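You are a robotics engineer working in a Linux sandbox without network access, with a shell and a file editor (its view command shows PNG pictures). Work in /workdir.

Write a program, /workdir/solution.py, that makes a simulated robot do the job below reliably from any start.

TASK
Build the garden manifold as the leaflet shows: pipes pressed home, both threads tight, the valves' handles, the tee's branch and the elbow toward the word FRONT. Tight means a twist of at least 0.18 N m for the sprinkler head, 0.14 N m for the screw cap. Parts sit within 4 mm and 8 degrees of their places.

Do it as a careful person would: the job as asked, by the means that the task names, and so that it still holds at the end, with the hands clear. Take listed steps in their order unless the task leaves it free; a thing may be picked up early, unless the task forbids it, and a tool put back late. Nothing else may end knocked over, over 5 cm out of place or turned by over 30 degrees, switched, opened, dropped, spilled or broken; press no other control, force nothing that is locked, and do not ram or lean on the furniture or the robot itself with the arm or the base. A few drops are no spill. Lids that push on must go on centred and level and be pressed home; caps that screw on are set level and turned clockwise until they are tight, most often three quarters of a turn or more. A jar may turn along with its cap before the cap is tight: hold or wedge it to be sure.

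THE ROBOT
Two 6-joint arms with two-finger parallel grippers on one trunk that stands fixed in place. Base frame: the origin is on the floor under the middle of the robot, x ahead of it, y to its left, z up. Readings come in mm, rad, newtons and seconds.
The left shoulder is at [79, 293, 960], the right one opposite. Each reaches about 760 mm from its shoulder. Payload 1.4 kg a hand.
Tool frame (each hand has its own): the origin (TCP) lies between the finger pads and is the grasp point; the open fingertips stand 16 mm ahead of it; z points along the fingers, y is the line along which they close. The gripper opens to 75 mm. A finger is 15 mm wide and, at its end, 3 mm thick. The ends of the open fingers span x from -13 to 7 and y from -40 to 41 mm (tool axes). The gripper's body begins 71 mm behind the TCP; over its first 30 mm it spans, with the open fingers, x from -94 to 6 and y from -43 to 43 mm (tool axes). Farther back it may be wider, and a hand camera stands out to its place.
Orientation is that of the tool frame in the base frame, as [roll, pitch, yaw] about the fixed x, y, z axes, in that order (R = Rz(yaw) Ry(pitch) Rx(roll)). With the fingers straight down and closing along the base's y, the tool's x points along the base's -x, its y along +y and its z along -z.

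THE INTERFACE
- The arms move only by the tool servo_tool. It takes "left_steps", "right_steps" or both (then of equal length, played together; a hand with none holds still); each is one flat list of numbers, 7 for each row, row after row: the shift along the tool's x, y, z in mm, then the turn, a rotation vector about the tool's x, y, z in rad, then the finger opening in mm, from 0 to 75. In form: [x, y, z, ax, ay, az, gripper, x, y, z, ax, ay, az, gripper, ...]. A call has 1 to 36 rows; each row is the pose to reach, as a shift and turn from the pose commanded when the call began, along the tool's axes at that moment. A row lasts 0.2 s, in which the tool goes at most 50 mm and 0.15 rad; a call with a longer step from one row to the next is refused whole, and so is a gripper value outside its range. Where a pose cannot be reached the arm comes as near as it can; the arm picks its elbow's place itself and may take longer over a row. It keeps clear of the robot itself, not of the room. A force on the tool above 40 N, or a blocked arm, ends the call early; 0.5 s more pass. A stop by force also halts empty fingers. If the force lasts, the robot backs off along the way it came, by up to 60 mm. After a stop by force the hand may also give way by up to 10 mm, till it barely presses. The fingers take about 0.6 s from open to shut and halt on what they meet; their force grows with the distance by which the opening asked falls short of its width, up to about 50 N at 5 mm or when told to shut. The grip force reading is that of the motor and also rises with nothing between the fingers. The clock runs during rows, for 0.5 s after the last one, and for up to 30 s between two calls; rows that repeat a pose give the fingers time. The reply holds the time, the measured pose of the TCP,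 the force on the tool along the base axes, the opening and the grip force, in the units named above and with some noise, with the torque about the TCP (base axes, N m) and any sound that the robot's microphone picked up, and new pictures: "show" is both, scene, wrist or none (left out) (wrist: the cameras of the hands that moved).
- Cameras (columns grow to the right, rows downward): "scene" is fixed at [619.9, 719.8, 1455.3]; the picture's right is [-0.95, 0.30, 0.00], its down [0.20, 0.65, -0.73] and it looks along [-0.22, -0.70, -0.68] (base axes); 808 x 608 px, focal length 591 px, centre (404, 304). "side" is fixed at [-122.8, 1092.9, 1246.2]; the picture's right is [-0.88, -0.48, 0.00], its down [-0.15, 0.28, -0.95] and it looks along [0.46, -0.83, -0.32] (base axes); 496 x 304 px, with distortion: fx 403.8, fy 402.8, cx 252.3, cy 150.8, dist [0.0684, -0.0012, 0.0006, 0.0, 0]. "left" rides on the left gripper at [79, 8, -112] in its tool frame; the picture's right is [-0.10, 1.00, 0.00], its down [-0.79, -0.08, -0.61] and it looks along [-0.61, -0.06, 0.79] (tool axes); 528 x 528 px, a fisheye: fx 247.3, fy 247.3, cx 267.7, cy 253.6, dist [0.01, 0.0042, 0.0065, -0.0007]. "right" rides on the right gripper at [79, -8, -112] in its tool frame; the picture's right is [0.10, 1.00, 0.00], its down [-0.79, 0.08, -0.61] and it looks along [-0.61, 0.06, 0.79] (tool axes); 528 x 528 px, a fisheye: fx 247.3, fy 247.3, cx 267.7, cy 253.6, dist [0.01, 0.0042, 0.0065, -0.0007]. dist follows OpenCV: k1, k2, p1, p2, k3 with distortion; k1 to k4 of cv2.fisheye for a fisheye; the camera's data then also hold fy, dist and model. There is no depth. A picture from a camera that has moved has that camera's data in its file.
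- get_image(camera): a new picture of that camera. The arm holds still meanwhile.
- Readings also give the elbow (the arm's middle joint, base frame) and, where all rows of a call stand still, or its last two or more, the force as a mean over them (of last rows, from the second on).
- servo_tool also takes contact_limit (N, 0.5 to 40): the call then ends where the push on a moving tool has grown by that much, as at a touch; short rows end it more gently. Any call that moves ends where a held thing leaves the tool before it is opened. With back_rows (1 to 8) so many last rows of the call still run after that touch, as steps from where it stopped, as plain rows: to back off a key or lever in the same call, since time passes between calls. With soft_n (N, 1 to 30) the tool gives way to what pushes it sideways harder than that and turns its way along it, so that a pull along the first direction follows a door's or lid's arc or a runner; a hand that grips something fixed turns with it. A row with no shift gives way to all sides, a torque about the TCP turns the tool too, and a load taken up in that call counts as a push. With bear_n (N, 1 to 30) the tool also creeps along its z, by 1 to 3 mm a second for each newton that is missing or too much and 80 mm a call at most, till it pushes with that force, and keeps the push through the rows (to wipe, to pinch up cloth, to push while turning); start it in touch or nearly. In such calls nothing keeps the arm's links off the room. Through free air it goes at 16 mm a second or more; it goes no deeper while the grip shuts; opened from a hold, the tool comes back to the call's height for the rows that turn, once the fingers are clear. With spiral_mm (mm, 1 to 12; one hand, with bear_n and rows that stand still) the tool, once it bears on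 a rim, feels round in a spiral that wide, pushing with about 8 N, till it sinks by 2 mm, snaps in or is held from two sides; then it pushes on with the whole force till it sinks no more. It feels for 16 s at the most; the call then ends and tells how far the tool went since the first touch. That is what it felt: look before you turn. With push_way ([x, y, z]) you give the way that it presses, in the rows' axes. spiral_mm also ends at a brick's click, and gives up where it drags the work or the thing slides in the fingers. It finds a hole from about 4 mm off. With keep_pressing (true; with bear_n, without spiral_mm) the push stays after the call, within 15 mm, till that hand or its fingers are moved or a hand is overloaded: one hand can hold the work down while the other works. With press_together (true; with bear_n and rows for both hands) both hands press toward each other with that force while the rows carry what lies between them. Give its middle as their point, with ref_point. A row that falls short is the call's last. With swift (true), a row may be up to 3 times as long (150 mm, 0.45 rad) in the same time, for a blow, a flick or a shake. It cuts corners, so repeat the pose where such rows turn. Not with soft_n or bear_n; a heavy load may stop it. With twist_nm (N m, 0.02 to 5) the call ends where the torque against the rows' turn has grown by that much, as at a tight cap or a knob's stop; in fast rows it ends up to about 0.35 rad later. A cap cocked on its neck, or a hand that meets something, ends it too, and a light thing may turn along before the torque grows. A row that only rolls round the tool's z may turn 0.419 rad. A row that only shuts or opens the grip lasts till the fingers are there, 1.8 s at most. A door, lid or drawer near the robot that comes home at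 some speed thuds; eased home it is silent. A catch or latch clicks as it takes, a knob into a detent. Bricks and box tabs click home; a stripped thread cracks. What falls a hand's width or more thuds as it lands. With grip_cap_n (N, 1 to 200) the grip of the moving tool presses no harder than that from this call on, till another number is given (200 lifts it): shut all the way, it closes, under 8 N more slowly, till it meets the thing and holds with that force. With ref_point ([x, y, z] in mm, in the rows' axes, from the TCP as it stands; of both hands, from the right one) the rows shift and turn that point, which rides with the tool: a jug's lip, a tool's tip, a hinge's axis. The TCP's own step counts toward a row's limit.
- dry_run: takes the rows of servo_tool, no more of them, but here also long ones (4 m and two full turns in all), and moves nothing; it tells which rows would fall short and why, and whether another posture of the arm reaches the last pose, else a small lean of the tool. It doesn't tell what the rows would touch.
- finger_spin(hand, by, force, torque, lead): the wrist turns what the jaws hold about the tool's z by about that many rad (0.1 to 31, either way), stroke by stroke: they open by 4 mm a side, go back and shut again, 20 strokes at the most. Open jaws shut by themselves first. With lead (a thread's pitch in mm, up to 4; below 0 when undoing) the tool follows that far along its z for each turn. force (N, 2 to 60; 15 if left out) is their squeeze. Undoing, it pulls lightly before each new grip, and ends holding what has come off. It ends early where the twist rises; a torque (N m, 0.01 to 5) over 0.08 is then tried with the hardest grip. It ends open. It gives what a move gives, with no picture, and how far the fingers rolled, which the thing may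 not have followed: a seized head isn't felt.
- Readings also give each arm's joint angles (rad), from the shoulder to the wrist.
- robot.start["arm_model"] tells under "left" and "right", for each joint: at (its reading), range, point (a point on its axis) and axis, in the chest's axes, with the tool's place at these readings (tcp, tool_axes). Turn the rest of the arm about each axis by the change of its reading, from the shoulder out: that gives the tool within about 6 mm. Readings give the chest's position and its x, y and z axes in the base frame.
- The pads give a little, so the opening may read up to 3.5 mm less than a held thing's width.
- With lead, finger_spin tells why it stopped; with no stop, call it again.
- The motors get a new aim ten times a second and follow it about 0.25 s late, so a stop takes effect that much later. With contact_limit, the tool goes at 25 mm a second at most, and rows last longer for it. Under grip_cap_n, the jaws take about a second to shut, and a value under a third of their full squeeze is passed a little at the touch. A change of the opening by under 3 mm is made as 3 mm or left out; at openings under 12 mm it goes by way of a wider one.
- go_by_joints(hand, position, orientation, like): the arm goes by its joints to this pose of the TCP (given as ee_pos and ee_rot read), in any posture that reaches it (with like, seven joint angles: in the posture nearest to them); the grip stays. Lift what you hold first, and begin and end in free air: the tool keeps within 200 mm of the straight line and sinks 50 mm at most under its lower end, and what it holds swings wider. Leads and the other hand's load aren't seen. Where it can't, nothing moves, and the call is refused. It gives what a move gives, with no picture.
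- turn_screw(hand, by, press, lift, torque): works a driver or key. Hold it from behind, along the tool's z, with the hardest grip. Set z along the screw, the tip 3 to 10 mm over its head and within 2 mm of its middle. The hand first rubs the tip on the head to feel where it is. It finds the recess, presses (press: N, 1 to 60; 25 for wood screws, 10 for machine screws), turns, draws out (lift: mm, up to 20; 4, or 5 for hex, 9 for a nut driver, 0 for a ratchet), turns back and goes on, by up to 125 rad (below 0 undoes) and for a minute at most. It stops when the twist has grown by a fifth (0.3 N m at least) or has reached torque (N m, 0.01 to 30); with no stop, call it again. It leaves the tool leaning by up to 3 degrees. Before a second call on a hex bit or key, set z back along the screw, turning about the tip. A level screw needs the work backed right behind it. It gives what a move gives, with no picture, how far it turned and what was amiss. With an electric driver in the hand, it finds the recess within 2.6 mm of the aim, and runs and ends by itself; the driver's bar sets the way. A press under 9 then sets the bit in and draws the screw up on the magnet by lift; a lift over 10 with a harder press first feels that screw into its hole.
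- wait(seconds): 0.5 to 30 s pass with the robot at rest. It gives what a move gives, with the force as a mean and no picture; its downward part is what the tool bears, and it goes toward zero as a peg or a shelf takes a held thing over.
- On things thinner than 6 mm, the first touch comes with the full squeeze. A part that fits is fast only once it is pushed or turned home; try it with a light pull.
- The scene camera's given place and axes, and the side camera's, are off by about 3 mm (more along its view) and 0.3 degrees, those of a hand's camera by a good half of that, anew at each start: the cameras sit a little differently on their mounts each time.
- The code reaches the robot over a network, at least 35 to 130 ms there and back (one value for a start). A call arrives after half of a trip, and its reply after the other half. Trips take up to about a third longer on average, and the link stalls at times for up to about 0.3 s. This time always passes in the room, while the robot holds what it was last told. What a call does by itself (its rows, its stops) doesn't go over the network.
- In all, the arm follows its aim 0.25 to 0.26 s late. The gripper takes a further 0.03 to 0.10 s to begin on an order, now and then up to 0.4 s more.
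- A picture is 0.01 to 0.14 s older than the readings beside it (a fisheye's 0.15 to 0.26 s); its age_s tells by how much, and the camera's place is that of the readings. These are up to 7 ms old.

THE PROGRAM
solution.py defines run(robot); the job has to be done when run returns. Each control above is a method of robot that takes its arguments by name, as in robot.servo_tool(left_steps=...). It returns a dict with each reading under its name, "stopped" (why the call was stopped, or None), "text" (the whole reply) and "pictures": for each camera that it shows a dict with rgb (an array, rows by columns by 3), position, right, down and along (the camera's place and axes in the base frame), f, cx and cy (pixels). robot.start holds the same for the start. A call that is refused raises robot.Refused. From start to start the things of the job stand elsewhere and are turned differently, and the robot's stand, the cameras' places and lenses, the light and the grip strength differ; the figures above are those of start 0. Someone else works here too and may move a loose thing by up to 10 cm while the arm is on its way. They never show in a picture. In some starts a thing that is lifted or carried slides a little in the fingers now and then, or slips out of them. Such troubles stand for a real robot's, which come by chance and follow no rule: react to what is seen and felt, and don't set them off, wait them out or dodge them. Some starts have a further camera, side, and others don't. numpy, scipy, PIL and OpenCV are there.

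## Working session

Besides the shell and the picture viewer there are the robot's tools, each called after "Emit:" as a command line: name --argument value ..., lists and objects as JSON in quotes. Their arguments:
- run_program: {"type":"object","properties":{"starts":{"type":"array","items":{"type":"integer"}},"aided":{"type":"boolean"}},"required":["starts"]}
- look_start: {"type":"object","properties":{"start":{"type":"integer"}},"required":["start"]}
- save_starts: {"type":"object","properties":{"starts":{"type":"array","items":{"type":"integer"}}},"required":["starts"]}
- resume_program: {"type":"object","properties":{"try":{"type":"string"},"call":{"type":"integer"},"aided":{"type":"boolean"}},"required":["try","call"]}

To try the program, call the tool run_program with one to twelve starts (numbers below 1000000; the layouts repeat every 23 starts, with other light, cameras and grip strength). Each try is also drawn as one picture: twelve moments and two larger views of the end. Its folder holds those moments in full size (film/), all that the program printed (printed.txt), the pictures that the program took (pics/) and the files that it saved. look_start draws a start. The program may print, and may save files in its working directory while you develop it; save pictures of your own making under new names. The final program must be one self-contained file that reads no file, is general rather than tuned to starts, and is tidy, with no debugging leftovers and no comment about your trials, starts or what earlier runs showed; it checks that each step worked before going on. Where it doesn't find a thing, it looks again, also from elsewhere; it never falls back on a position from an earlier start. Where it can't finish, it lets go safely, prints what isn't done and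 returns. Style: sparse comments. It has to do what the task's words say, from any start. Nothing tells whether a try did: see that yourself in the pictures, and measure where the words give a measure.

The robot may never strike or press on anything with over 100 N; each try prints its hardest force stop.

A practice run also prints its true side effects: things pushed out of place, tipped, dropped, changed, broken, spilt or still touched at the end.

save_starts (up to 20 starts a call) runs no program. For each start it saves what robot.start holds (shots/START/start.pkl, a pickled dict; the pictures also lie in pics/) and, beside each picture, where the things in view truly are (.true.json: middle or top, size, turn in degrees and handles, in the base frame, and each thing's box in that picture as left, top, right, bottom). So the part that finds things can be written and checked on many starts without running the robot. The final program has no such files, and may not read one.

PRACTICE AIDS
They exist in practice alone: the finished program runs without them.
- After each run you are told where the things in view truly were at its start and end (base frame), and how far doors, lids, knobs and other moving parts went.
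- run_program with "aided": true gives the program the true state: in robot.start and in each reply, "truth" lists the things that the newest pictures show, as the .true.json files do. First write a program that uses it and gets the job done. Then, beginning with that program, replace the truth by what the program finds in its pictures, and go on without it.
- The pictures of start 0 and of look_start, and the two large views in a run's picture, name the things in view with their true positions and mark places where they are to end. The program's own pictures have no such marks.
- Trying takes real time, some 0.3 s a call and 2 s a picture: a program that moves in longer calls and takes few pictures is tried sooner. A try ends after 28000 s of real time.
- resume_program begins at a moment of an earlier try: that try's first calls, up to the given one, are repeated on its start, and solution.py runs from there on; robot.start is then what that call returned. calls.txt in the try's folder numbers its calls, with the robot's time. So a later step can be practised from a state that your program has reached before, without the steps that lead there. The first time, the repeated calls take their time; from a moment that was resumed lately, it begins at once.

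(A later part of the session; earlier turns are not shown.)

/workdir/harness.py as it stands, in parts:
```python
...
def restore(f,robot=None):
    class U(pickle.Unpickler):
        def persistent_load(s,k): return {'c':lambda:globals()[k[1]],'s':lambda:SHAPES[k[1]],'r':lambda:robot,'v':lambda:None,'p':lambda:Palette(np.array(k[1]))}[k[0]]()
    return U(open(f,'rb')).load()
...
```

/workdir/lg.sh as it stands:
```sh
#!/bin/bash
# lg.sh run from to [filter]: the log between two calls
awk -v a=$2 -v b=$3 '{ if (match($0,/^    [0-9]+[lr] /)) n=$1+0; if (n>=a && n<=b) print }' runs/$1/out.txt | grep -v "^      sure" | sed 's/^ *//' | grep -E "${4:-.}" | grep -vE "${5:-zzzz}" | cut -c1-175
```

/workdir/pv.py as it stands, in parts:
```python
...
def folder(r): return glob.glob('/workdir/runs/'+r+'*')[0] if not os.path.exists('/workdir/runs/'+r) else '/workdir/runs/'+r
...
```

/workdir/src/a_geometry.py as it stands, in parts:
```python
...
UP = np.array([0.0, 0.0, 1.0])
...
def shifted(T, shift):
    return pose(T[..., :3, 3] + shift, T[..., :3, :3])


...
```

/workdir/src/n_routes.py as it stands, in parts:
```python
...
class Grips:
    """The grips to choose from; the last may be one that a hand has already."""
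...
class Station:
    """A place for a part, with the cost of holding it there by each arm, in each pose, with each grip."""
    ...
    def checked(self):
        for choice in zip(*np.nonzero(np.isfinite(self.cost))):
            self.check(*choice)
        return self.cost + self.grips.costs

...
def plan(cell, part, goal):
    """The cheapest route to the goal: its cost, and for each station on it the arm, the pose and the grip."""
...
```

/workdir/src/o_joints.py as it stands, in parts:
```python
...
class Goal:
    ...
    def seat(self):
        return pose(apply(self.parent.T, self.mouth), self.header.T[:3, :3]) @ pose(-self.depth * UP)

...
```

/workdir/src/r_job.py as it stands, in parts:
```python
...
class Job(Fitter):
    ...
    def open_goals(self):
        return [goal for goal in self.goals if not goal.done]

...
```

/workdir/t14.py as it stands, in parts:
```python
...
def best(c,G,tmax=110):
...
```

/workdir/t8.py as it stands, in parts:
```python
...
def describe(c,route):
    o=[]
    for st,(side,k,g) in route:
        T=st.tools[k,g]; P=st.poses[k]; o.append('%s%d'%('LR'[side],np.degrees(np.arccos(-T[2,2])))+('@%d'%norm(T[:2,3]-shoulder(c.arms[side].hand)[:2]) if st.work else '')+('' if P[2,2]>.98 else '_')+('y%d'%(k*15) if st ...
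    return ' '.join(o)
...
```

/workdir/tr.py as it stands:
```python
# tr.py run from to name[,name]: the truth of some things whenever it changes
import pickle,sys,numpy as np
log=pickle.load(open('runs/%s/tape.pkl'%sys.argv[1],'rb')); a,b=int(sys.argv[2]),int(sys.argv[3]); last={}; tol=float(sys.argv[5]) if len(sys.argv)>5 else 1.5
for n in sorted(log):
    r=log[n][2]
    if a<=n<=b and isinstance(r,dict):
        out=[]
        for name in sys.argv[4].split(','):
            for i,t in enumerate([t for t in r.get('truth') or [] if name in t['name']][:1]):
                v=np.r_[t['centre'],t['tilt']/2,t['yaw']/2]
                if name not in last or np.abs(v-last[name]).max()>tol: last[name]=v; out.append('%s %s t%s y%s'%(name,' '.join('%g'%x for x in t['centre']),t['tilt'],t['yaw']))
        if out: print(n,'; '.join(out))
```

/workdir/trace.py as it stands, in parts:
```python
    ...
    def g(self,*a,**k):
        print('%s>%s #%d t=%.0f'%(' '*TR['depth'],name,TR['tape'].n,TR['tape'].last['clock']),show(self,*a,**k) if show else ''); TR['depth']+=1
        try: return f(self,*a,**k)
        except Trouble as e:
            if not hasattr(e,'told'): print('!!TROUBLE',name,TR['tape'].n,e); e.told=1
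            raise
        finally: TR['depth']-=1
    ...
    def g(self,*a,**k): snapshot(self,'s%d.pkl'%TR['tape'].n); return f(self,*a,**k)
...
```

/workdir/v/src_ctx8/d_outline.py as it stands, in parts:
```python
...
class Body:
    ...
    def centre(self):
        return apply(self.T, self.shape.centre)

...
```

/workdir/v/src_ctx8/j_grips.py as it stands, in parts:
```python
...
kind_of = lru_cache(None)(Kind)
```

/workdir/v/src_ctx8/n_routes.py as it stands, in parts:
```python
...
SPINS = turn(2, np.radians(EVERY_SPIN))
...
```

```bash
cd /workdir && export OMP_NUM_THREADS=1; ls runs/028_start85/*.pkl | tr '\n' ' '; cat > t32.py <<'E'
from pv import *
from t8 import describe
def load(r,n):
    c=restore('%s/%s.pkl'%(folder(r),n if n=='end' else 's%s'%n)); return c
if __name__=='__main__':
    c=load(*sys.argv[1:3]); g=c.open_goals()[0]; print(g.name,g.seat()[:3,3].round(),c.table.round())
    for p in c.parts:
        if p.name==g.name and p in c.world.bodies and not isinstance(p.holder,Body):
            grips,kind=Grips(p),kind_of(p.name); end=Station(c,grips,shifted(g.seat(),g.drop*UP)@SPINS,g.depth+14,1.0); a=end.best.copy(); end.checked()
            print(p.centre.round(),p.T[:3,2].round(2),'end',np.isfinite(a).sum(1),np.isfinite(end.best).sum(1),end.best.min(1))
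            for k in np.flatnonzero(np.isfinite(a).any(0))[::3]: T=grips.tools[k]; print('   ',T[:3,3].round(),'tilt %.0f'%np.degrees(np.arccos(-T[2,2])),'up' if T[2,0]>0 else 'dn',a[:,k].round(1),end.best[:,k].round(1))
            t=time.time(); cost,route=plan(c,p,g); print(cost,describe(c,route),time.time()-t)
E
python t32.py 028_start85 243 | tail -40; python tr.py 028_start85 0 243 header 1.5
```

```text
runs/028_start85/end.pkl runs/028_start85/s229.pkl runs/028_start85/s239.pkl runs/028_start85/s243.pkl runs/028_start85/s44.pkl runs/028_start85/s53.pkl runs/028_start85/s85.pkl runs/028_start85/tape.pkl     [-0.  0. 58.] tilt 0 dn [1.4 inf] [1.4 inf]
    [-4.  0. 56.] tilt 30 dn [0.9 inf] [0.9 inf]
    [-6.  0. 55.] tilt 53 dn [1.3 inf] [1.4 inf]
    [-7.  0. 52.] tilt 75 dn [2.1 3.3] [2.1 3.3]
    [ 0.  0. 68.] tilt 60 up [1.8 inf] [1.9 inf]
    [ 0.  0. 68.] tilt 37 up [1.3 inf] [1.3 inf]
    [ 0.  0. 68.] tilt 15 up [ 1. inf] [ 1. inf]
    [ 0.  0. 68.] tilt 30 dn [0.9 inf] [0.9 inf]
    [ 0.  0. 68.] tilt 53 dn [1.4 inf] [1.4 inf]
    [ 0.  0. 68.] tilt 75 dn [2.1 3.4] [2.1 3.4]
    [ 6.  0. 72.] tilt 60 up [1.8 inf] [1.9 inf]
    [ 5.  0. 74.] tilt 37 up [1.2 inf] [1.3 inf]
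    [ 2.  0. 75.] tilt 15 up [ 1. inf] [ 1. inf]
    [-4.  0. 74.] tilt 30 dn [0.9 inf] [0.9 inf]
    [-6.  0. 73.] tilt 53 dn [1.3 inf] [1.4 inf]
    [-7.  0. 70.] tilt 75 dn [2.1 3.3] [2.1 3.3]
    [ 0.  0. 85.] tilt 60 up [1.8 inf] [1.9 inf]
    [ 0.  0. 85.] tilt 37 up [1.3 inf] [1.3 inf]
    [ 0.  0. 85.] tilt 15 up [ 1. inf] [ 1. inf]
    [ 0.  0. 85.] tilt 30 dn [0.9 inf] [0.9 inf]
    [ 0.  0. 85.] tilt 53 dn [1.4 inf] [1.4 inf]
    [ 0.  0. 85.] tilt 75 dn [2.1 3.4] [2.1 3.4]
    [ 6.  0. 89.] tilt 60 up [1.8 inf] [1.9 inf]
    [ 5.  0. 91.] tilt 37 up [1.2 inf] [1.3 inf]
    [ 2.  0. 92.] tilt 15 up [1.1 inf] [1.1 inf]
    [-4.  0. 91.] tilt 30 dn [0.9 inf] [0.9 inf]
    [-6.  0. 90.] tilt 53 dn [1.3 inf] [1.3 inf]
    [-7.  0. 87.] tilt 75 dn [2.1 3.3] [2.1 3.3]
    [  0.   0. 100.] tilt 60 up [1.8 inf] [1.9 inf]
    [  0.   0. 100.] tilt 37 up [1.3 inf] [1.3 inf]
    [  0.   0. 100.] tilt 15 up [1.1 inf] [1.1 inf]
    [  0.   0. 100.] tilt 38 dn [ 1. inf] [1.1 inf]
    [  0.   0. 100.] tilt 60 dn [1.6 inf] [1.6 inf]
    [  7.   0. 102.] tilt 75 up [2.5 inf] [2.6 inf]
    [  6.   0. 105.] tilt 52 up [1.6 inf] [1.6 inf]
    [  4.   0. 106.] tilt 30 up [1.1 inf] [1.2 inf]
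    [ -3.   0. 107.] tilt 23 dn [0.9 inf] [0.9 inf]
    [ -5.   0. 105.] tilt 45 dn [1.2 inf] [1.2 inf]
    [ -7.   0. 103.] tilt 68 dn [1.8 3.1] [1.8 3.1]
inf  21.263452529907227
0 header 570 10 767 t0 y-90.0
226 header 578 11 767 t0 y-92.0
```

```bash
cd /workdir && ./lg.sh 028_start80 208 212 | head -12; ./lg.sh 028_start89 243 246 | head -9;  ./lg.sh 028_start89 278 281 | head -9; echo; ./lg.sh 028_start74 262 292 "touch|watch|enter|grab" "_go2" | head -30
```

```text
208r let_go<leave g46.5 F(0 -1 0) Tz0.04 miss(-0.1 -0.1 -12.5) lean0.5
209r _go2<let_go g46.5 F(2 1 -1) Tz-0.01 miss(0.0 -0.1 -12.0) lean0.5 s51 T(1.8 2.5 -0.3) t0 y-129.0 |72 T(1.1 2.8 1.0) t0 y-89.0
fitted screw cap True sure 34 miss (-0.1 -0.1 -11.7) askew 0.0  T(1.9 2.5 -0.5) t0 y-129.0 |  T(1.1 2.8 1.0) t0 y-89.0
>install #209 t=563 == long pipe
>grab #209 t=563 long pipe L at(576 300 729) axis(0.0 -0.0 1.0) tilt21 reach516 grip(0 0 50) cost0.2 play16
>reach_for #209 t=563 
210r travel<park g46.5 F(1 -1 1) Tz0.01
211l travel<reach_for g38.0 F(-1 -0 1) Tz0.02 s26 T(-0.4 1.3 -0.4) t0 y-94.0
!!TROUBLE reach_for 211 the long pipe is not where it was
>recover #211 t=572 
>find_header #211 t=572 
212l travel<park g38.0 F(1 -0 1) Tz0.06
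243r second_look<leave g75.0 F(0 -1 0) Tz0.00 miss(-0.2 -0.0 -22.8) lean0.3 s61 T(1.2 0.1 0.3) t0 y-127.0 |68 T(1.6 0.1 0.9) t0 y-88.0
fitted short pipe True sure 32 miss (-0.2 -0.0 -22.9) askew 0.0  T(1.1 0.1 0.5) t0 y-127.0 |  T(1.6 0.1 0.9) t0 y-88.0
>install #243 t=594 == short pipe
>grab #243 t=594 short pipe L at(495 358 729) axis(0.0 0.0 1.0) tilt21 reach439 grip(0 0 54) cost0.2 play16
>reach_for #243 t=594 
244r travel<park g75.0 F(-1 1 -1) Tz-0.02
245l travel<reach_for g36.7 F(0 0 1) Tz0.01 s28 T(2.6 -0.7 0.3) t0 y-92.0
!!TROUBLE reach_for 245 the short pipe is not where it was
>recover #245 t=604 
278r second_look<leave g75.0 F(0 1 0) Tz-0.02 miss(-0.2 -0.1 -22.7) lean0.4 s64 T(1.4 0.0 0.2) t0 y-136.0 |71 T(1.7 0.1 1.0) t0 y-88.0
fitted short pipe True sure 42 miss (-0.2 -0.0 -22.7) askew 0.0  T(1.3 0.0 0.2) t0 y-136.0 |  T(1.7 0.1 1.0) t0 y-88.0
>install #278 t=679 == long pipe
>grab #278 t=679 long pipe L at(558 356 729) axis(0.0 -0.0 1.0) tilt29 reach501 grip(0 0 50) cost0.2 play16
>reach_for #278 t=679 
279r travel<park g75.0 F(0 1 -0) Tz-0.03
280l travel<reach_for g36.9 F(0 1 1) Tz0.00 s31 T(2.6 -0.8 -0.1) t0 y-92.0
!!TROUBLE reach_for 280 the long pipe is not where it was
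>recover #280 t=689 

262l travel<enter g20.9 F(-1 -0 1) Tz0.01 miss(1.7 3.0 22.0) lean1.6 hand(-26.2 -0.0 14.1) s60 T(0.4 -0.1 -0.6) t2 y80.0 |58 T(0.6 -0.1 -0.2) t0 y109.0
264l watch<review g20.9 F(-1 0 1) Tz-0.02 miss(1.7 3.3 21.4) lean2.2 hand(-26.2 -0.1 14.2) s58 T(0.7 0.1 0.0) t2 y80.0 |57 T(0.7 -0.1 -0.2) t0 y109.0
265r second_look<watch g75.0 F(-0 -0 1) Tz-0.02 miss(1.6 3.5 21.7) lean2.2 hand(-25.9 -0.1 13.9) s69 T(0.4 -0.2 -0.3) t2 y80.0 |67 T(0.5 -0.2 -0.2) t0 y109.0
267r second_look<enter g75.0 F(0 -1 -1) Tz-0.02 miss(2.6 0.4 9.8) lean0.3 hand(-25.8 -0.1 13.8) s73 T(0.5 -0.4 -0.5) t1 y80.0 |66 T(0.5 -0.2 -0.2) t0 y109.0
271l touch<enter g20.9 F(-3 1 1) Tz0.00 miss(1.3 -0.7 -0.3) lean0.6
273l touch<enter g20.9 F(-4 0 2) Tz0.00 miss(-0.3 -0.7 -1.5) lean1.0
275l touch<enter g20.9 F(-4 2 2) Tz-0.02 miss(0.1 -0.6 -1.0) lean1.5
277l watch<review g20.9 F(1 -0 -0) Tz-0.02 miss(0.7 0.2 14.6) lean1.0 hand(-25.9 -0.2 13.9) s59 T(0.3 -0.4 -0.3) t1 y80.0 |58 T(1.1 0.1 -0.2) t0 y109.0
278r second_look<watch g75.0 F(-0 -2 1) Tz0.00 miss(0.6 0.4 14.9) lean1.0 hand(-25.7 -0.2 13.7) s72 T(-0.2 -0.7 -0.6) t1 y80.0 |69 T(0.5 -0.0 -0.3) t0 y109.0
280r second_look<enter g75.0 F(0 0 1) Tz-0.01 miss(1.6 0.3 9.4) lean0.6 hand(-25.7 -0.1 13.6) s74 T(0.0 -0.5 -0.1) t1 y80.0 |68 T(0.5 -0.0 -0.3) t0 y109.0
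282l touch<enter g20.9 F(-4 0 1) Tz0.00 miss(-0.0 -0.2 -1.4) lean0.6
284l touch<enter g20.9 F(-3 1 2) Tz-0.01 miss(0.8 -1.8 -0.3) lean1.2
288l touch<enter g20.9 F(-1 0 2) Tz-0.01 miss(3.5 -0.5 0.4) lean0.5
290l watch<review g20.9 F(1 1 -2) Tz0.02 miss(0.7 0.9 14.6) lean0.7 hand(-25.8 -0.3 13.8) s58 T(0.5 0.2 -0.3) t1 y80.0 |56 T(1.2 0.3 -0.3) t0 y109.0
291r second_look<watch g75.0 F(-0 0 0) Tz0.01 miss(0.6 0.9 14.4) lean0.7 hand(-26.0 -0.3 13.9) s69 T(0.2 0.3 -0.1) t1 y80.0 |69 T(0.7 0.4 -0.3) t0 y109.0
```

```bash
cd /workdir && ls && wc -l src/*
```

```text
D.json
D1.json
armfit.py
calib.pkl
calib.py
calib1.pkl
cam.py
col1.py
col2.py
colours.npy
colours.pkl
dev.py
dv.py
dv2.py
e1.py
e2.py
e3.py
ed.py
exp_common.py
fric.npy
go.sh
harness.py
kin.py
leaf.py
lg.sh
mk.sh
models_dev.py
o1.txt
o2.txt
pics
pv.py
reg.pkl
reg.py
runs
sheet.py
shots
solution.py
src
start0
t1.py
t10.py
t11.py
t12.py
t13.py
t14.py
t15.py
t16.py
t17.py
t18.py
t19.py
t2.py
t20.py
t21.py
t22.py
t23.py
t24.py
t25.py
t26.py
t27.py
t28.py
t29.py
t3.py
t30.py
t31.py
t32.py
t4.py
t5.py
t6.py
t7.py
t8.py
t9.py
tr.py
trace.py
v
x1.py
x10.py
x2.py
x3.py
x4.py
x5.py
x6.py
x7.py
x8.py
x9.py
x_common.py
x_fric.py
x_fric2.py
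x_survey.py
zoom.py
    86 src/a_geometry.py
   147 src/b_shapes.py
    90 src/bb_parts.py
    65 src/c_camera.py
    78 src/cc_colour.py
    76 src/d_outline.py
    54 src/e_kinematics.py
    72 src/f_match.py
    99 src/g_world.py
   208 src/h_arm.py
    62 src/i_clear.py
    98 src/j_grips.py
   271 src/k_find.py
    52 src/l_paths.py
   238 src/m_cell.py
   160 src/n_routes.py
    50 src/o_joints.py
   151 src/p_hands.py
   260 src/q_fit.py
   148 src/r_job.py
  2465 total
```

```bash
cd /workdir && cat src/h_arm.py src/m_cell.py
```

```text
# ---------------------------------------------------------------- an arm

GIVE = 1 / np.array([80.0, 80, 80, 11, 11, 11]) + 1 / 450
BACKLASH = np.array([0.155, 0.03, 0.015, 0.005, 0.058, 0.03]) * DEG
DRIFT = spread(0.35, 0.09)
OPEN, EXCESS_WEIGHT = 75.0, 1.2
# the forearm, the wrist and the camera, each in the frame of its link
LIMBS = {2: Shape(lathe([(0, FOREARM, 45, 45, ROBOT)], axis=unit((-60, 0, 245)))),
         3: Shape(lathe([(-100, 40, 42, 42, ROBOT)]) + lathe([(0, 102, 36, 36, ROBOT)], (0, 0, -70), (1, 0, 0))),
         6: Shape(box((-8, 105), (-26, 26), (-142, -90), ROBOT))}


def read_pose(reply, hand):
    return pose(reply[hand + '_ee_pos'], Rotation.from_euler('xyz', reply[hand + '_ee_rot']).as_matrix())


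class Arm:
    """Takes and gives true poses; its errors are part of the world's state."""

    def __init__(self, robot, world, hand):
        self.robot, self.world, self.hand = robot, world, hand
        self.q = solve_joints(hand, read_pose(robot.start, hand))[0]
        self.command, self.lash = self.q.copy(), np.zeros(6)
        self.gap, self.opening = robot.start[hand + '_finger_gap'], OPEN
        self.mount = inverse(read_pose(robot.start, hand)) @ View(robot.start['pictures'][hand]).T
        self.palette = self.view = self.stopped = self.width = None
        self.unsure, self.sounds, self.support = np.ones(6), '', {}
        # the joints' zero errors are taken to cancel at the tool where it points down
        down = solve_joints(hand, pose([380, 250 * SIDES[hand], 880]) @ FINGERS_DOWN)[0]
        tie = np.vstack([np.eye(6), -jacobian(hand, down)[:3]])
        zero = np.array([0.4, 0.7, 0.4, 3, 2.5, 3]) * DEG
        slots = world.extend(tie @ [0, 0.5 * DEG, 0, 0, 0, 0], tie * zero ** 2 @ tie.T + np.diag([0] * 6 + [16] * 3))
        self.zero, self.base = slots[:6], slots[6:]
        self.sag = world.extend(np.array([0, 1.5, 1, 1.7, 2.4, 0]) * DEG, np.diag(np.array([0, 1, 1, 0.5, 0.5, 0]) * DEG) ** 2)
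        self.drift = world.extend(np.zeros(6), DRIFT)
        self.seat = world.extend(np.zeros(6), spread((1.3, 1.3, 2.3), 0.18))
        self.T = self.true_pose(self.q, self.lash)
        world.arms[hand] = self

    def levers(self, q):
        """The hand's lever about each joint, in metres."""
        frames = links(self.hand, q)
        mass = (frames[6] @ [-44, 0, -90, 1])[..., :3]
        return np.stack([dot(frame[..., :3, k], np.cross(mass - frame[..., :3, 3], -UP))
                         for frame, k in zip(frames, JOINT_AXES)], -1) / 1000

    def errors(self, q, lash):
        return self.world.x[self.zero] + self.world.x[self.sag] * self.levers(q) - BACKLASH * lash

    def true_pose(self, q, lash):
        x = self.world.x
        return nudged(shifted(links(self.hand, q + self.errors(q, lash))[6], x[self.base]), x[self.drift])

    def joints(self, T):
        """Readings at which the tool truly is at T, and the margin to the arm's limits."""
        x = self.world.x
        undone = pose(T[..., :3, 3] - x[self.base] - x[self.drift[:3]],
                      Rotation.from_rotvec(-x[self.drift[3:]]).as_matrix() @ T[..., :3, :3])
        q, margin = solve_joints(self.hand, undone)
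        q = q - self.errors(q - x[self.zero], 0)
        inside = np.minimum(np.minimum(q - JOINT_LOW, JOINT_HIGH - q).min(-1), q[..., 2] - FOREARM_BEND - 0.2)
        return q, np.minimum(margin + 0.03, inside)

    def camera(self, T=None):
        step = self.world.x[self.seat]
        return (self.T if T is None else T) @ self.mount @ nudged(np.eye(4), step)

    def sensitivity(self, camera=False):
        S, A = np.zeros((6, len(self.world.x))), about(self.T[:3, 3])
        J = A @ jacobian(self.hand, self.q + self.world.x[self.zero])
        S[:, self.zero], S[:, self.sag], S[:3, self.base], S[:, self.drift] = J, J * self.levers(self.q), np.eye(3), A
        if camera:
            T = self.camera()
            S[:, self.seat] = about(T[:3, 3]) @ both_axes(T)
        return S

    def hand_body(self, own):
        return Body('hand', gripper(round(self.gap), own), self.T, self)

    def bulk(self, q, gap):
        """The arm as an obstacle to the other one."""
        frames = links(self.hand, q)[:6] + [self.true_pose(q, 0)]
        return [Body('arm', shape, frames[k]) for k, shape in [*LIMBS.items(), (6, gripper(round(gap)))]]

    def note(self, reply, passed=()):
        """Takes in the readings after a call that led through the joint angles passed."""
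        q, world = solve_joints(self.hand, read_pose(reply, self.hand))[0], self.world
        path = np.diff(np.vstack([self.q, *passed, q]), axis=0)
        for step in path:
            self.lash = np.clip(self.lash + step / (0.1 * DEG), -1, 1)
        kept = np.exp(-(np.abs(path).sum(0) @ [500, 500, 400, 200, 150, 100]) / 80)
        world.x[self.drift] *= kept
        world.P[self.drift] *= kept
        world.P[:, self.drift] *= kept
        world.P[np.ix_(self.drift, self.drift)] += (1 - kept ** 2) * DRIFT
        self.q, self.gap = q, reply[self.hand + '_finger_gap']
        self.force = np.array(reply[self.hand + '_wrist_force'])
        self.torque = np.array(reply[self.hand + '_wrist_torque'])
        world.refresh()

    def take_in(self, picture):
        view = View(picture)
        view.T = self.camera()
        view.palette = self.palette = self.palette or Palette(table_white(view))
        return view

    def friction(self, q):
        """How far each joint trails its command while it moves."""
        band = np.array([0.24, 0.06, 0.40, 0.32, 0.31, 0.31])
        band[1] += 1.6 * abs(self.levers(q)[1])
        return band * DEG

    def lead(self, q, force):
        """How far the command has to lead each joint for the tool to push with this force."""
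        return GIVE * (jacobian(self.hand, q)[:3].T @ force) / 1000

    def send(self, commands, passed=(), opening=None, look=False, **options):
        """Plays rows of commanded joint angles; returns whether the arm got through them."""
        opening = self.opening if opening is None else opening
        letting_go, self.opening = self.opening == 0 < opening, opening
        rows, stride = [self.command], 2.9 if options.get('swift') else 1.0
        for command in commands:
            step = offset(*links(self.hand, np.array([command, rows[-1]]))[6])
            rows += list(np.linspace(rows[-1], command, int(max(norm(step[:3]) / 44, norm(step[3:]) / 0.13) / stride) + 2)[1:])
        chunks = np.array_split(rows[1:] + rows[-1:] * (2 if look else 0), len(rows) // 34 + 1)
        for chunk in chunks:
            steps = inverse(links(self.hand, self.command)[6]) @ links(self.hand, chunk)[6]
            rows = np.c_[steps[:, :3, 3], Rotation.from_matrix(steps[:, :3, :3]).as_rotvec(), [opening] * len(steps)]
            reply = self.robot.servo_tool(**{self.hand + '_steps': np.round(rows, 5).ravel().tolist()}, **options,
                                          **({'show': 'wrist'} if look and chunk is chunks[-1] else {}))
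            self.command, self.stopped = chunk[-1], reply['stopped']
            self.sounds += ' ' + str(reply.get('heard', ''))
            if self.stopped:
                break
        self.note(reply, () if self.stopped else passed)
        if self.stopped or letting_go:
            self.command, self.unsure = self.q + EXCESS_WEIGHT * GIVE * self.levers(self.q), np.ones(6)
        if look and self.stopped:
            self.look()
        elif look:
            self.view = self.take_in(reply['pictures'][self.hand])
            self.support = self.world.observe(self, self.view)
        return not self.stopped

    def strained(self):
        return norm(self.force) > 11 or norm(self.torque) > 0.45

    def look(self):
        stopped = self.stopped
        self.hold(rows=1, look=True)
        self.stopped = stopped

    def rows(self, path, pace, force=np.zeros(3)):
        """Commands along a path of joint angles, ahead of it by the joints' friction and by a push."""
        rows, start = [], self.q
        way = np.clip((self.command - self.q - self.lead(self.q, force)) / self.friction(self.q), -1, 1)
        for end in path:
            step = offset(*links(self.hand, np.array([end, start]))[6])
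            count = int(max(norm(step[:3]) / pace, max(norm(step[3:]), np.abs(end - start).max()) / 0.1)) + 1
            ahead = np.sign(end - start)
            way = ahead + (way - ahead) * np.exp(-np.abs(end - start) / (0.1 * DEG))
            rows += list(np.linspace(start, end, count + 1)[1:] + self.friction(end) * way + self.lead(end, force))
            start = end
        return np.array(rows), way

    def follow(self, path, pace=30.0, **options):
        """Moves through free air along a path of joint angles."""
        before, (rows, way) = self.q, self.rows(path, pace)
        if not self.send(np.vstack([rows, rows[-1]]), path[:-1], **options):
            return False
        # the true command is not reported, so it is inferred from where the joints come to rest
        band = self.friction(self.q)
        moved = (np.abs(way) > 0.9) & ((self.q - before) * way > 0.15 * DEG)
        error = self.q + band * np.where(moved, way, np.clip((self.command - self.q) / band, -1.2, 1.2)) - self.command
        self.command = self.command + error * np.maximum(self.unsure, 0.3)
        self.unsure = np.where(moved, self.unsure / (1 + self.unsure), self.unsure)
        return True

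    def line(self, *poses):
        """Joint angles along straight lines through the poses."""
        points, start = [], self.T
        for T in poses:
            step = offset(T, start)
            count = int(max(norm(step[:3]) / 12, norm(step[3:]) / 0.09)) + 1
            points += [nudged(start, step * k / count) for k in range(1, count + 1)]
            start = T
        return self.joints(np.array(points))[0]

    def go(self, *poses, **options):
        return self.follow(self.line(*poses), **options)

    def touch(self, *poses, force=0.0, pace=3.0, **options):
        """Moves slowly where the hand may meet something, and presses down with this force."""
        path = self.line(*poses)
        rows = self.rows(path, pace, -force * UP)[0]
        return self.send(np.vstack([rows, rows[-1]]), path[:-1], **options)

    def pulse(self, q, force, stay=3):
        """Presses down for a moment from the joint angles q."""
        top, rest = (q + self.lead(q, -push * UP) for push in (force, 2))
        count = max(4, int(norm(offset(*links(self.hand, np.array([top, q]))[6])[:3]) / 32) + 1)
        return self.send(np.vstack([np.linspace(self.command, top, count + 1)[1:], [top] * stay,
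                                    np.linspace(top, rest, count + 1)[1:]]))

    def hold(self, opening=None, rows=2, **options):
        return self.send(np.array([self.command] * rows), opening=opening, **options)


# ---------------------------------------------------------------- the work place: moving about and looking

FITTINGS = ['screw cap', 'adaptor', 'blue valve', 'red valve', 'tee', 'washer', 'sprinkler head', 'hose tail', 'elbow',
            'stop end']
PIPES = ['long pipe'] * 2 + ['short pipe'] * 2 + ['stub pipe'] * 3
GAZE = np.array([-0.17, 0, 0.985])
AT_REST = spread((2, 2, 0.4), (2, 2, 3))


def around(point, half):
    return np.array([point[:2] - half, point[:2] + half])


def gazing(arm, point, swing, tilt, distance):
    """Tool poses at which the hand's camera sees the point just over the fingertips."""
    T = leaning(bearing(arm, point) + swing, tilt)
    return shifted(T, point - distance[:, None] * (T[:, :3, :3] @ GAZE) - (T @ arm.mount)[:, :3, 3])


class Cell:
    """Both arms and all that is known of the things before them."""

    def __init__(self, robot):
        self.world = World()
        self.arms = [Arm(robot, self.world, hand) for hand in SIDES]
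        self.parts = [Body(name, SHAPES[name], np.eye(4)) for name in FITTINGS + PIPES]
        self.slabs = {name: Body(name, SHAPES[name], np.eye(4)) for name in SLABS}
        self.header, self.zones, self.spots, self.parked = self.slabs['header'], [], [], set()
        self.table, self.last_seen = np.array([[230.0, -650], [680, 650]]), {}
        self.watcher, self.just_found, self.ghosts, self.decoys = None, [], [], []

    def other(self, arm):
        return self.arms[arm is self.arms[0]]

    def held(self, arm):
        return next((part for part in self.parts if part.holder is arm), None)

    def loose(self):
        return [part for part in self.parts if part in self.world.bodies and not part.holder]

    def obstacles(self, *but):
        """Things at rest, those that have got out of sight on the manifold, and the room kept free."""
        bodies = self.world.bodies + [part for part in self.ghosts if part not in self.world.bodies]
        return [body for body in bodies if body not in but and not isinstance(body.holder, Arm)] + self.zones

    def in_way_of(self, arm):
        other = self.other(arm)
        return self.obstacles() + other.bulk(other.q, other.gap) + [part for part in self.parts if part.holder is other]

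    def load(self, arm, opening=None):
        """Balls that cover the hand and what it holds."""
        part = self.held(arm)
        if part:
            return np.vstack([hand_balls(arm.gap), carried(inverse(arm.T) @ part.T, kind_of(part.name).skin)])
        return np.vstack([hand_balls(arm.gap), hand_balls(opening or arm.gap)])

    def travel(self, arm, T, opening=None, look=False, alone=True):
        """Takes the tool to T by a clear way; the other arm first makes room if this one is to be alone."""
        if alone:
            self.park(self.other(arm))
        goal, margin = arm.joints(T)
        if margin < 0:
            raise NoWay('out of reach of the %s arm' % arm.hand)
        path = path_to(arm, goal, self.load(arm, opening), self.in_way_of(arm), self.table[0, 0] + 25 if self.held(arm) else 0)
        self.parked.discard(arm)
        if arm is self.watcher:
            self.watcher = None
        if not arm.follow(path, opening=opening, look=look) or arm.strained():
            raise Trouble('the %s arm was stopped on its way' % arm.hand)

    def park(self, arm):
        if arm not in self.parked:
            self.travel(arm, pose([270, 450 * SIDES[arm.hand], 1030]) @ leaning(0, 10 * DEG), alone=False)
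            self.parked.add(arm)

    def lookout(self, arm, point, swing, tilt, distance):
        """A pose from which the hand's camera has the point in plain view, if there is one."""
        far, tilts = (a.ravel() for a in np.meshgrid(distance + np.arange(0, 150, 20), tilt + np.arange(0, 0.8, 0.08),
                                                     indexing='ij'))
        T = gazing(arm, point, swing, tilts, far)
        q, margin = arm.joints(T)
        obstacles = self.in_way_of(arm)
        for k in np.flatnonzero(margin > 0.1):
            if room(arm, q[k:k + 1], self.load(arm, OPEN), obstacles) > 16:
                return T[k]

    def stand_by(self, arm, part, *below):
        """Brings the other hand's camera to see the part, and the things below it, from the side."""
        other, point = self.other(arm), part.centre - 10 * UP
        if other is self.watcher or self.held(other):
            return
        swings, tilts, distances = (a.ravel() for a in np.meshgrid(np.arange(-1, 1.1, 0.2), np.arange(0.3, 1.5, 0.2),
                                                                   np.arange(170, 400, 35.0)))
        T = gazing(other, point, swings, tilts, distances)
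        q, margin = other.joints(T)
        eyes = other.camera(T)[:, :3, 3]
        worth = (margin > 0.1) * norm(np.cross(unit(point - eyes), unit(point - arm.view.eye))) ** 2 / distances
        lowered = arm.joints(shifted(arm.T, -45 * UP) @ pose([0, 0, -15]))[0]
        working, load = arm.bulk(arm.q, 50) + arm.bulk(lowered, 50) + [part], self.load(other, OPEN)
        screens = self.obstacles(part, *below) + arm.bulk(arm.q, arm.gap)
        skin = apply(part.T, kind_of(part.name).skin[::5, :3])
        targets, best = [skin, skin * [1, 1, 0] + (skin[:, 2].min() - 30) * UP], (0, None)
        for k in np.argsort(-worth):
            if worth[k] <= best[0]:
                break
            if room(other, q[k:k + 1], load, self.obstacles()) > 16 and room(other, q[k:k + 1], load + [0, 0, 0, 10], working) > 20:
                shown = [np.mean(cast(screens, eyes[k], unit(points - eyes[k]))[0] > norm(points - eyes[k])) for points in targets]
                best = max(best, (worth[k] * shown[0] * (0.3 + 0.7 * shown[1]), k), key=lambda option: option[0])
        if best[0]:
            with suppress(NoWay):
                self.travel(other, T[best[1]], OPEN, alone=False)
                self.watcher = other

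    def second_look(self, arm):
        """Adds the other hand's picture, if it stands by, to the one that this hand has just taken."""
        if self.watcher is not self.other(arm):
            return [arm.view]
        self.watcher.look()
        arm.view.T = arm.camera()
        return [arm.view, self.watcher.view]

    def look_at(self, shots):
        """Pictures of places, each given as point, swing, tilt and distance."""
        taken = []
        for point, *how in shots:
            for arm in sorted(self.arms, key=lambda arm: norm(point - shoulder(arm.hand))):
                T = self.lookout(arm, point, *how)
                if T is not None:
                    try:
                        self.travel(arm, T, None if self.held(arm) else OPEN, look=True, alone=point[1] * SIDES[arm.hand] < 150)
                    except NoWay:
                        continue
                    base = min((b for b in self.slabs.values() if b in self.world.bodies), key=lambda b: norm(b.centre - point))
                    taken.append((arm.view, base, inverse(base.T)))
                    break
        return [view.moved(base.T @ then) for view, base, then in taken]

    def sight(self, arm, body, seen):
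        """Takes in a board or the header as found in the arm's last picture."""
        if body not in self.world.bodies:
            flat = pose([*seen.T[:2, 3], TABLE_Z]) @ turn(2, np.arctan2(seen.T[1, 0], seen.T[0, 0]))
            self.world.put(body, flat, spread((60, 60, 0.3), (0.15, 0.15, 20)))
        self.world.measure(body, seen.T, arm.sensitivity(camera=True), spread(3, 0.8))
        self.world.observe(arm, arm.view)

    def find_boards(self):
        names = ['pipe board', 'fittings board']
        for x, y, z in ((370, 330, 1000), (350, 400, 1030), (400, 280, 1020), (320, 350, 980)):
            seen = []
            for arm in self.arms:
                side = SIDES[arm.hand]
                self.travel(arm, pose([x, y * side, z]) @ leaning(0, 10 * DEG), OPEN, look=True, alone=False)
                seen.append([find_slab(name, arm.view, around(np.array([470, 370 * side]), 170), 10, 3.5) for name in names])
            pair = max([seen[0][0], seen[1][1]], [seen[0][1], seen[1][0]], key=lambda pair: sum(b.sureness for b in pair))
            if min(board.sureness for board in pair) > 0.5:
                break
        else:
            raise Trouble('the two boards were not found')
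        for arm, board in zip(self.arms, pair):
            self.sight(arm, self.slabs[board.name], board)
        left, right = (self.slabs[board.name].T[:3, 3] for board in pair)
        self.table = np.array([[(left[0] + right[0]) / 2 - 168, right[1] - 185], [(left[0] + right[0]) / 2 + 160, left[1] + 190]])
        self.zones = surroundings(left, right)

    def find_header(self):
        """Finds the header with each hand in turn, and free spots on the table before it."""
        area = np.array([[self.table[0, 0] + 80, -150], [self.table[1, 0] - 40, 170]])
        if self.header.slots is not None:
            area = around(self.header.T[:3, 3], 110)
        for arm in self.arms:
            self.park(arm)
        manifold = [part for part in self.parts if part.storey()]
        self.zones.append(Body('room', Shape(box(area[:, 0], area[:, 1] + [-170, 170], (TABLE_Z, self.summit()), UNKNOWN)), np.eye(4)))
        self.world.bodies = [body for body in self.world.bodies if body not in manifold + [self.header]]
        try:
            for arm in self.arms:
                for swing in (0.5, 0.2, 0.8):
                    T = self.lookout(arm, np.r_[area.mean(0), TABLE_Z], swing * SIDES[arm.hand], 0.3, 340)
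                    if T is not None:
                        self.travel(arm, T, None if self.held(arm) else OPEN, look=True)
                        seen = find_slab('header', arm.view, area, 5, 1.5)
                        if seen.sureness > 0.35 and (self.header not in self.world.bodies or seen.T[:3, 0] @ self.header.T[:3, 0] > 0):
                            self.sight(arm, self.header, seen)
                            self.spots = self.spots or self.free_spots(arm.view)
                            break
        finally:
            self.zones.pop()
            self.world.bodies += manifold
            self.world.refresh()
        if self.header not in self.world.bodies:
            raise Trouble('the header was not found')

    def summit(self):
        return max([TABLE_Z + 95] + [apply(p.T, p.shape.points)[:, 2].max() for p in self.parts if isinstance(p.holder, Body)])

    def free_spots(self, view):
        ring = np.array([(x, y, 0) for x in range(-30, 31, 10) for y in range(-30, 31, 10)])
        spots = [np.array([x, y, TABLE_Z]) for x in self.table[0, 0] + np.array([45, 85, 130]) for y in range(-140, 211, 70)]
        return [spot for spot in spots if view.inside(view.project(spot + ring)).all()
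                and np.mean(view.palette.suits(sample(view.rgb, view.project(spot + ring)), TABLE) > 0.03) > 0.8]

    def search(self, parts, area):
        """Looks for these parts within the area, and closer at those it is not sure of; returns the ones not found."""
        parts, area, inspected = list(parts), np.clip(area, *self.table), []
        for part in parts:
            self.world.forget(part)
        top = TABLE_Z + BOARD_TOP + 2 * max(part.shape.half.max() for part in parts)
        self.zones.append(Body('room', Shape(box(*area.T, (TABLE_Z, top), UNKNOWN)), np.eye(4)))
        try:
            xs, ys = (np.linspace(low, high, 2 * max(2, round((high - low) / 140)) + 1)[1::2] for low, high in area.T)
            views = self.look_at([(np.array([x, y, TABLE_Z + 20]), 0.3 * (-1) ** (i + j), 0.1 + 0.2 * (x > xs[0]), 200)
                                  for j, y in enumerate(ys) for i, x in enumerate(xs[::(-1) ** j])])
            for _ in range(5):
                doubtful = []
                for body in find([part.name for part in parts], views, self.world.bodies + self.decoys, area):
                    plain = body.T[2, 2] > 0.99 and body.T[2, 3] > TABLE_Z + 5 and body.sureness > 0.25
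                    if plain or (body.sureness > 0.1 and any(norm(body.centre - point) < 30 for point in inspected)):
                        part = next(part for part in parts if part.name == body.name)
                        self.world.put(part, settled(body, self.world.bodies), about_middle(body, AT_REST))
                        self.ghosts = [ghost for ghost in self.ghosts if ghost is not part]
                        parts.remove(part)
                    elif all(norm(body.centre - point) >= 30 for point in inspected):
                        doubtful.append(body.centre)
                if not doubtful:
                    break
                inspected += doubtful
                views += self.look_at([(point, swing, 0.45, 160) for point in doubtful for swing in (-0.8, 0.8)])
        finally:
            self.zones.pop()
        return parts

    def search_boards(self):
        for name, names in (('pipe board', PIPES), ('fittings board', FITTINGS)):
            board = self.slabs[name]
            half = np.abs(board.T[:2, :2]) @ board.shape.half[:2] + (45, 85)
            self.search([part for part in self.parts if part.name in names and not part.holder], around(board.T[:3, 3], half))
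```

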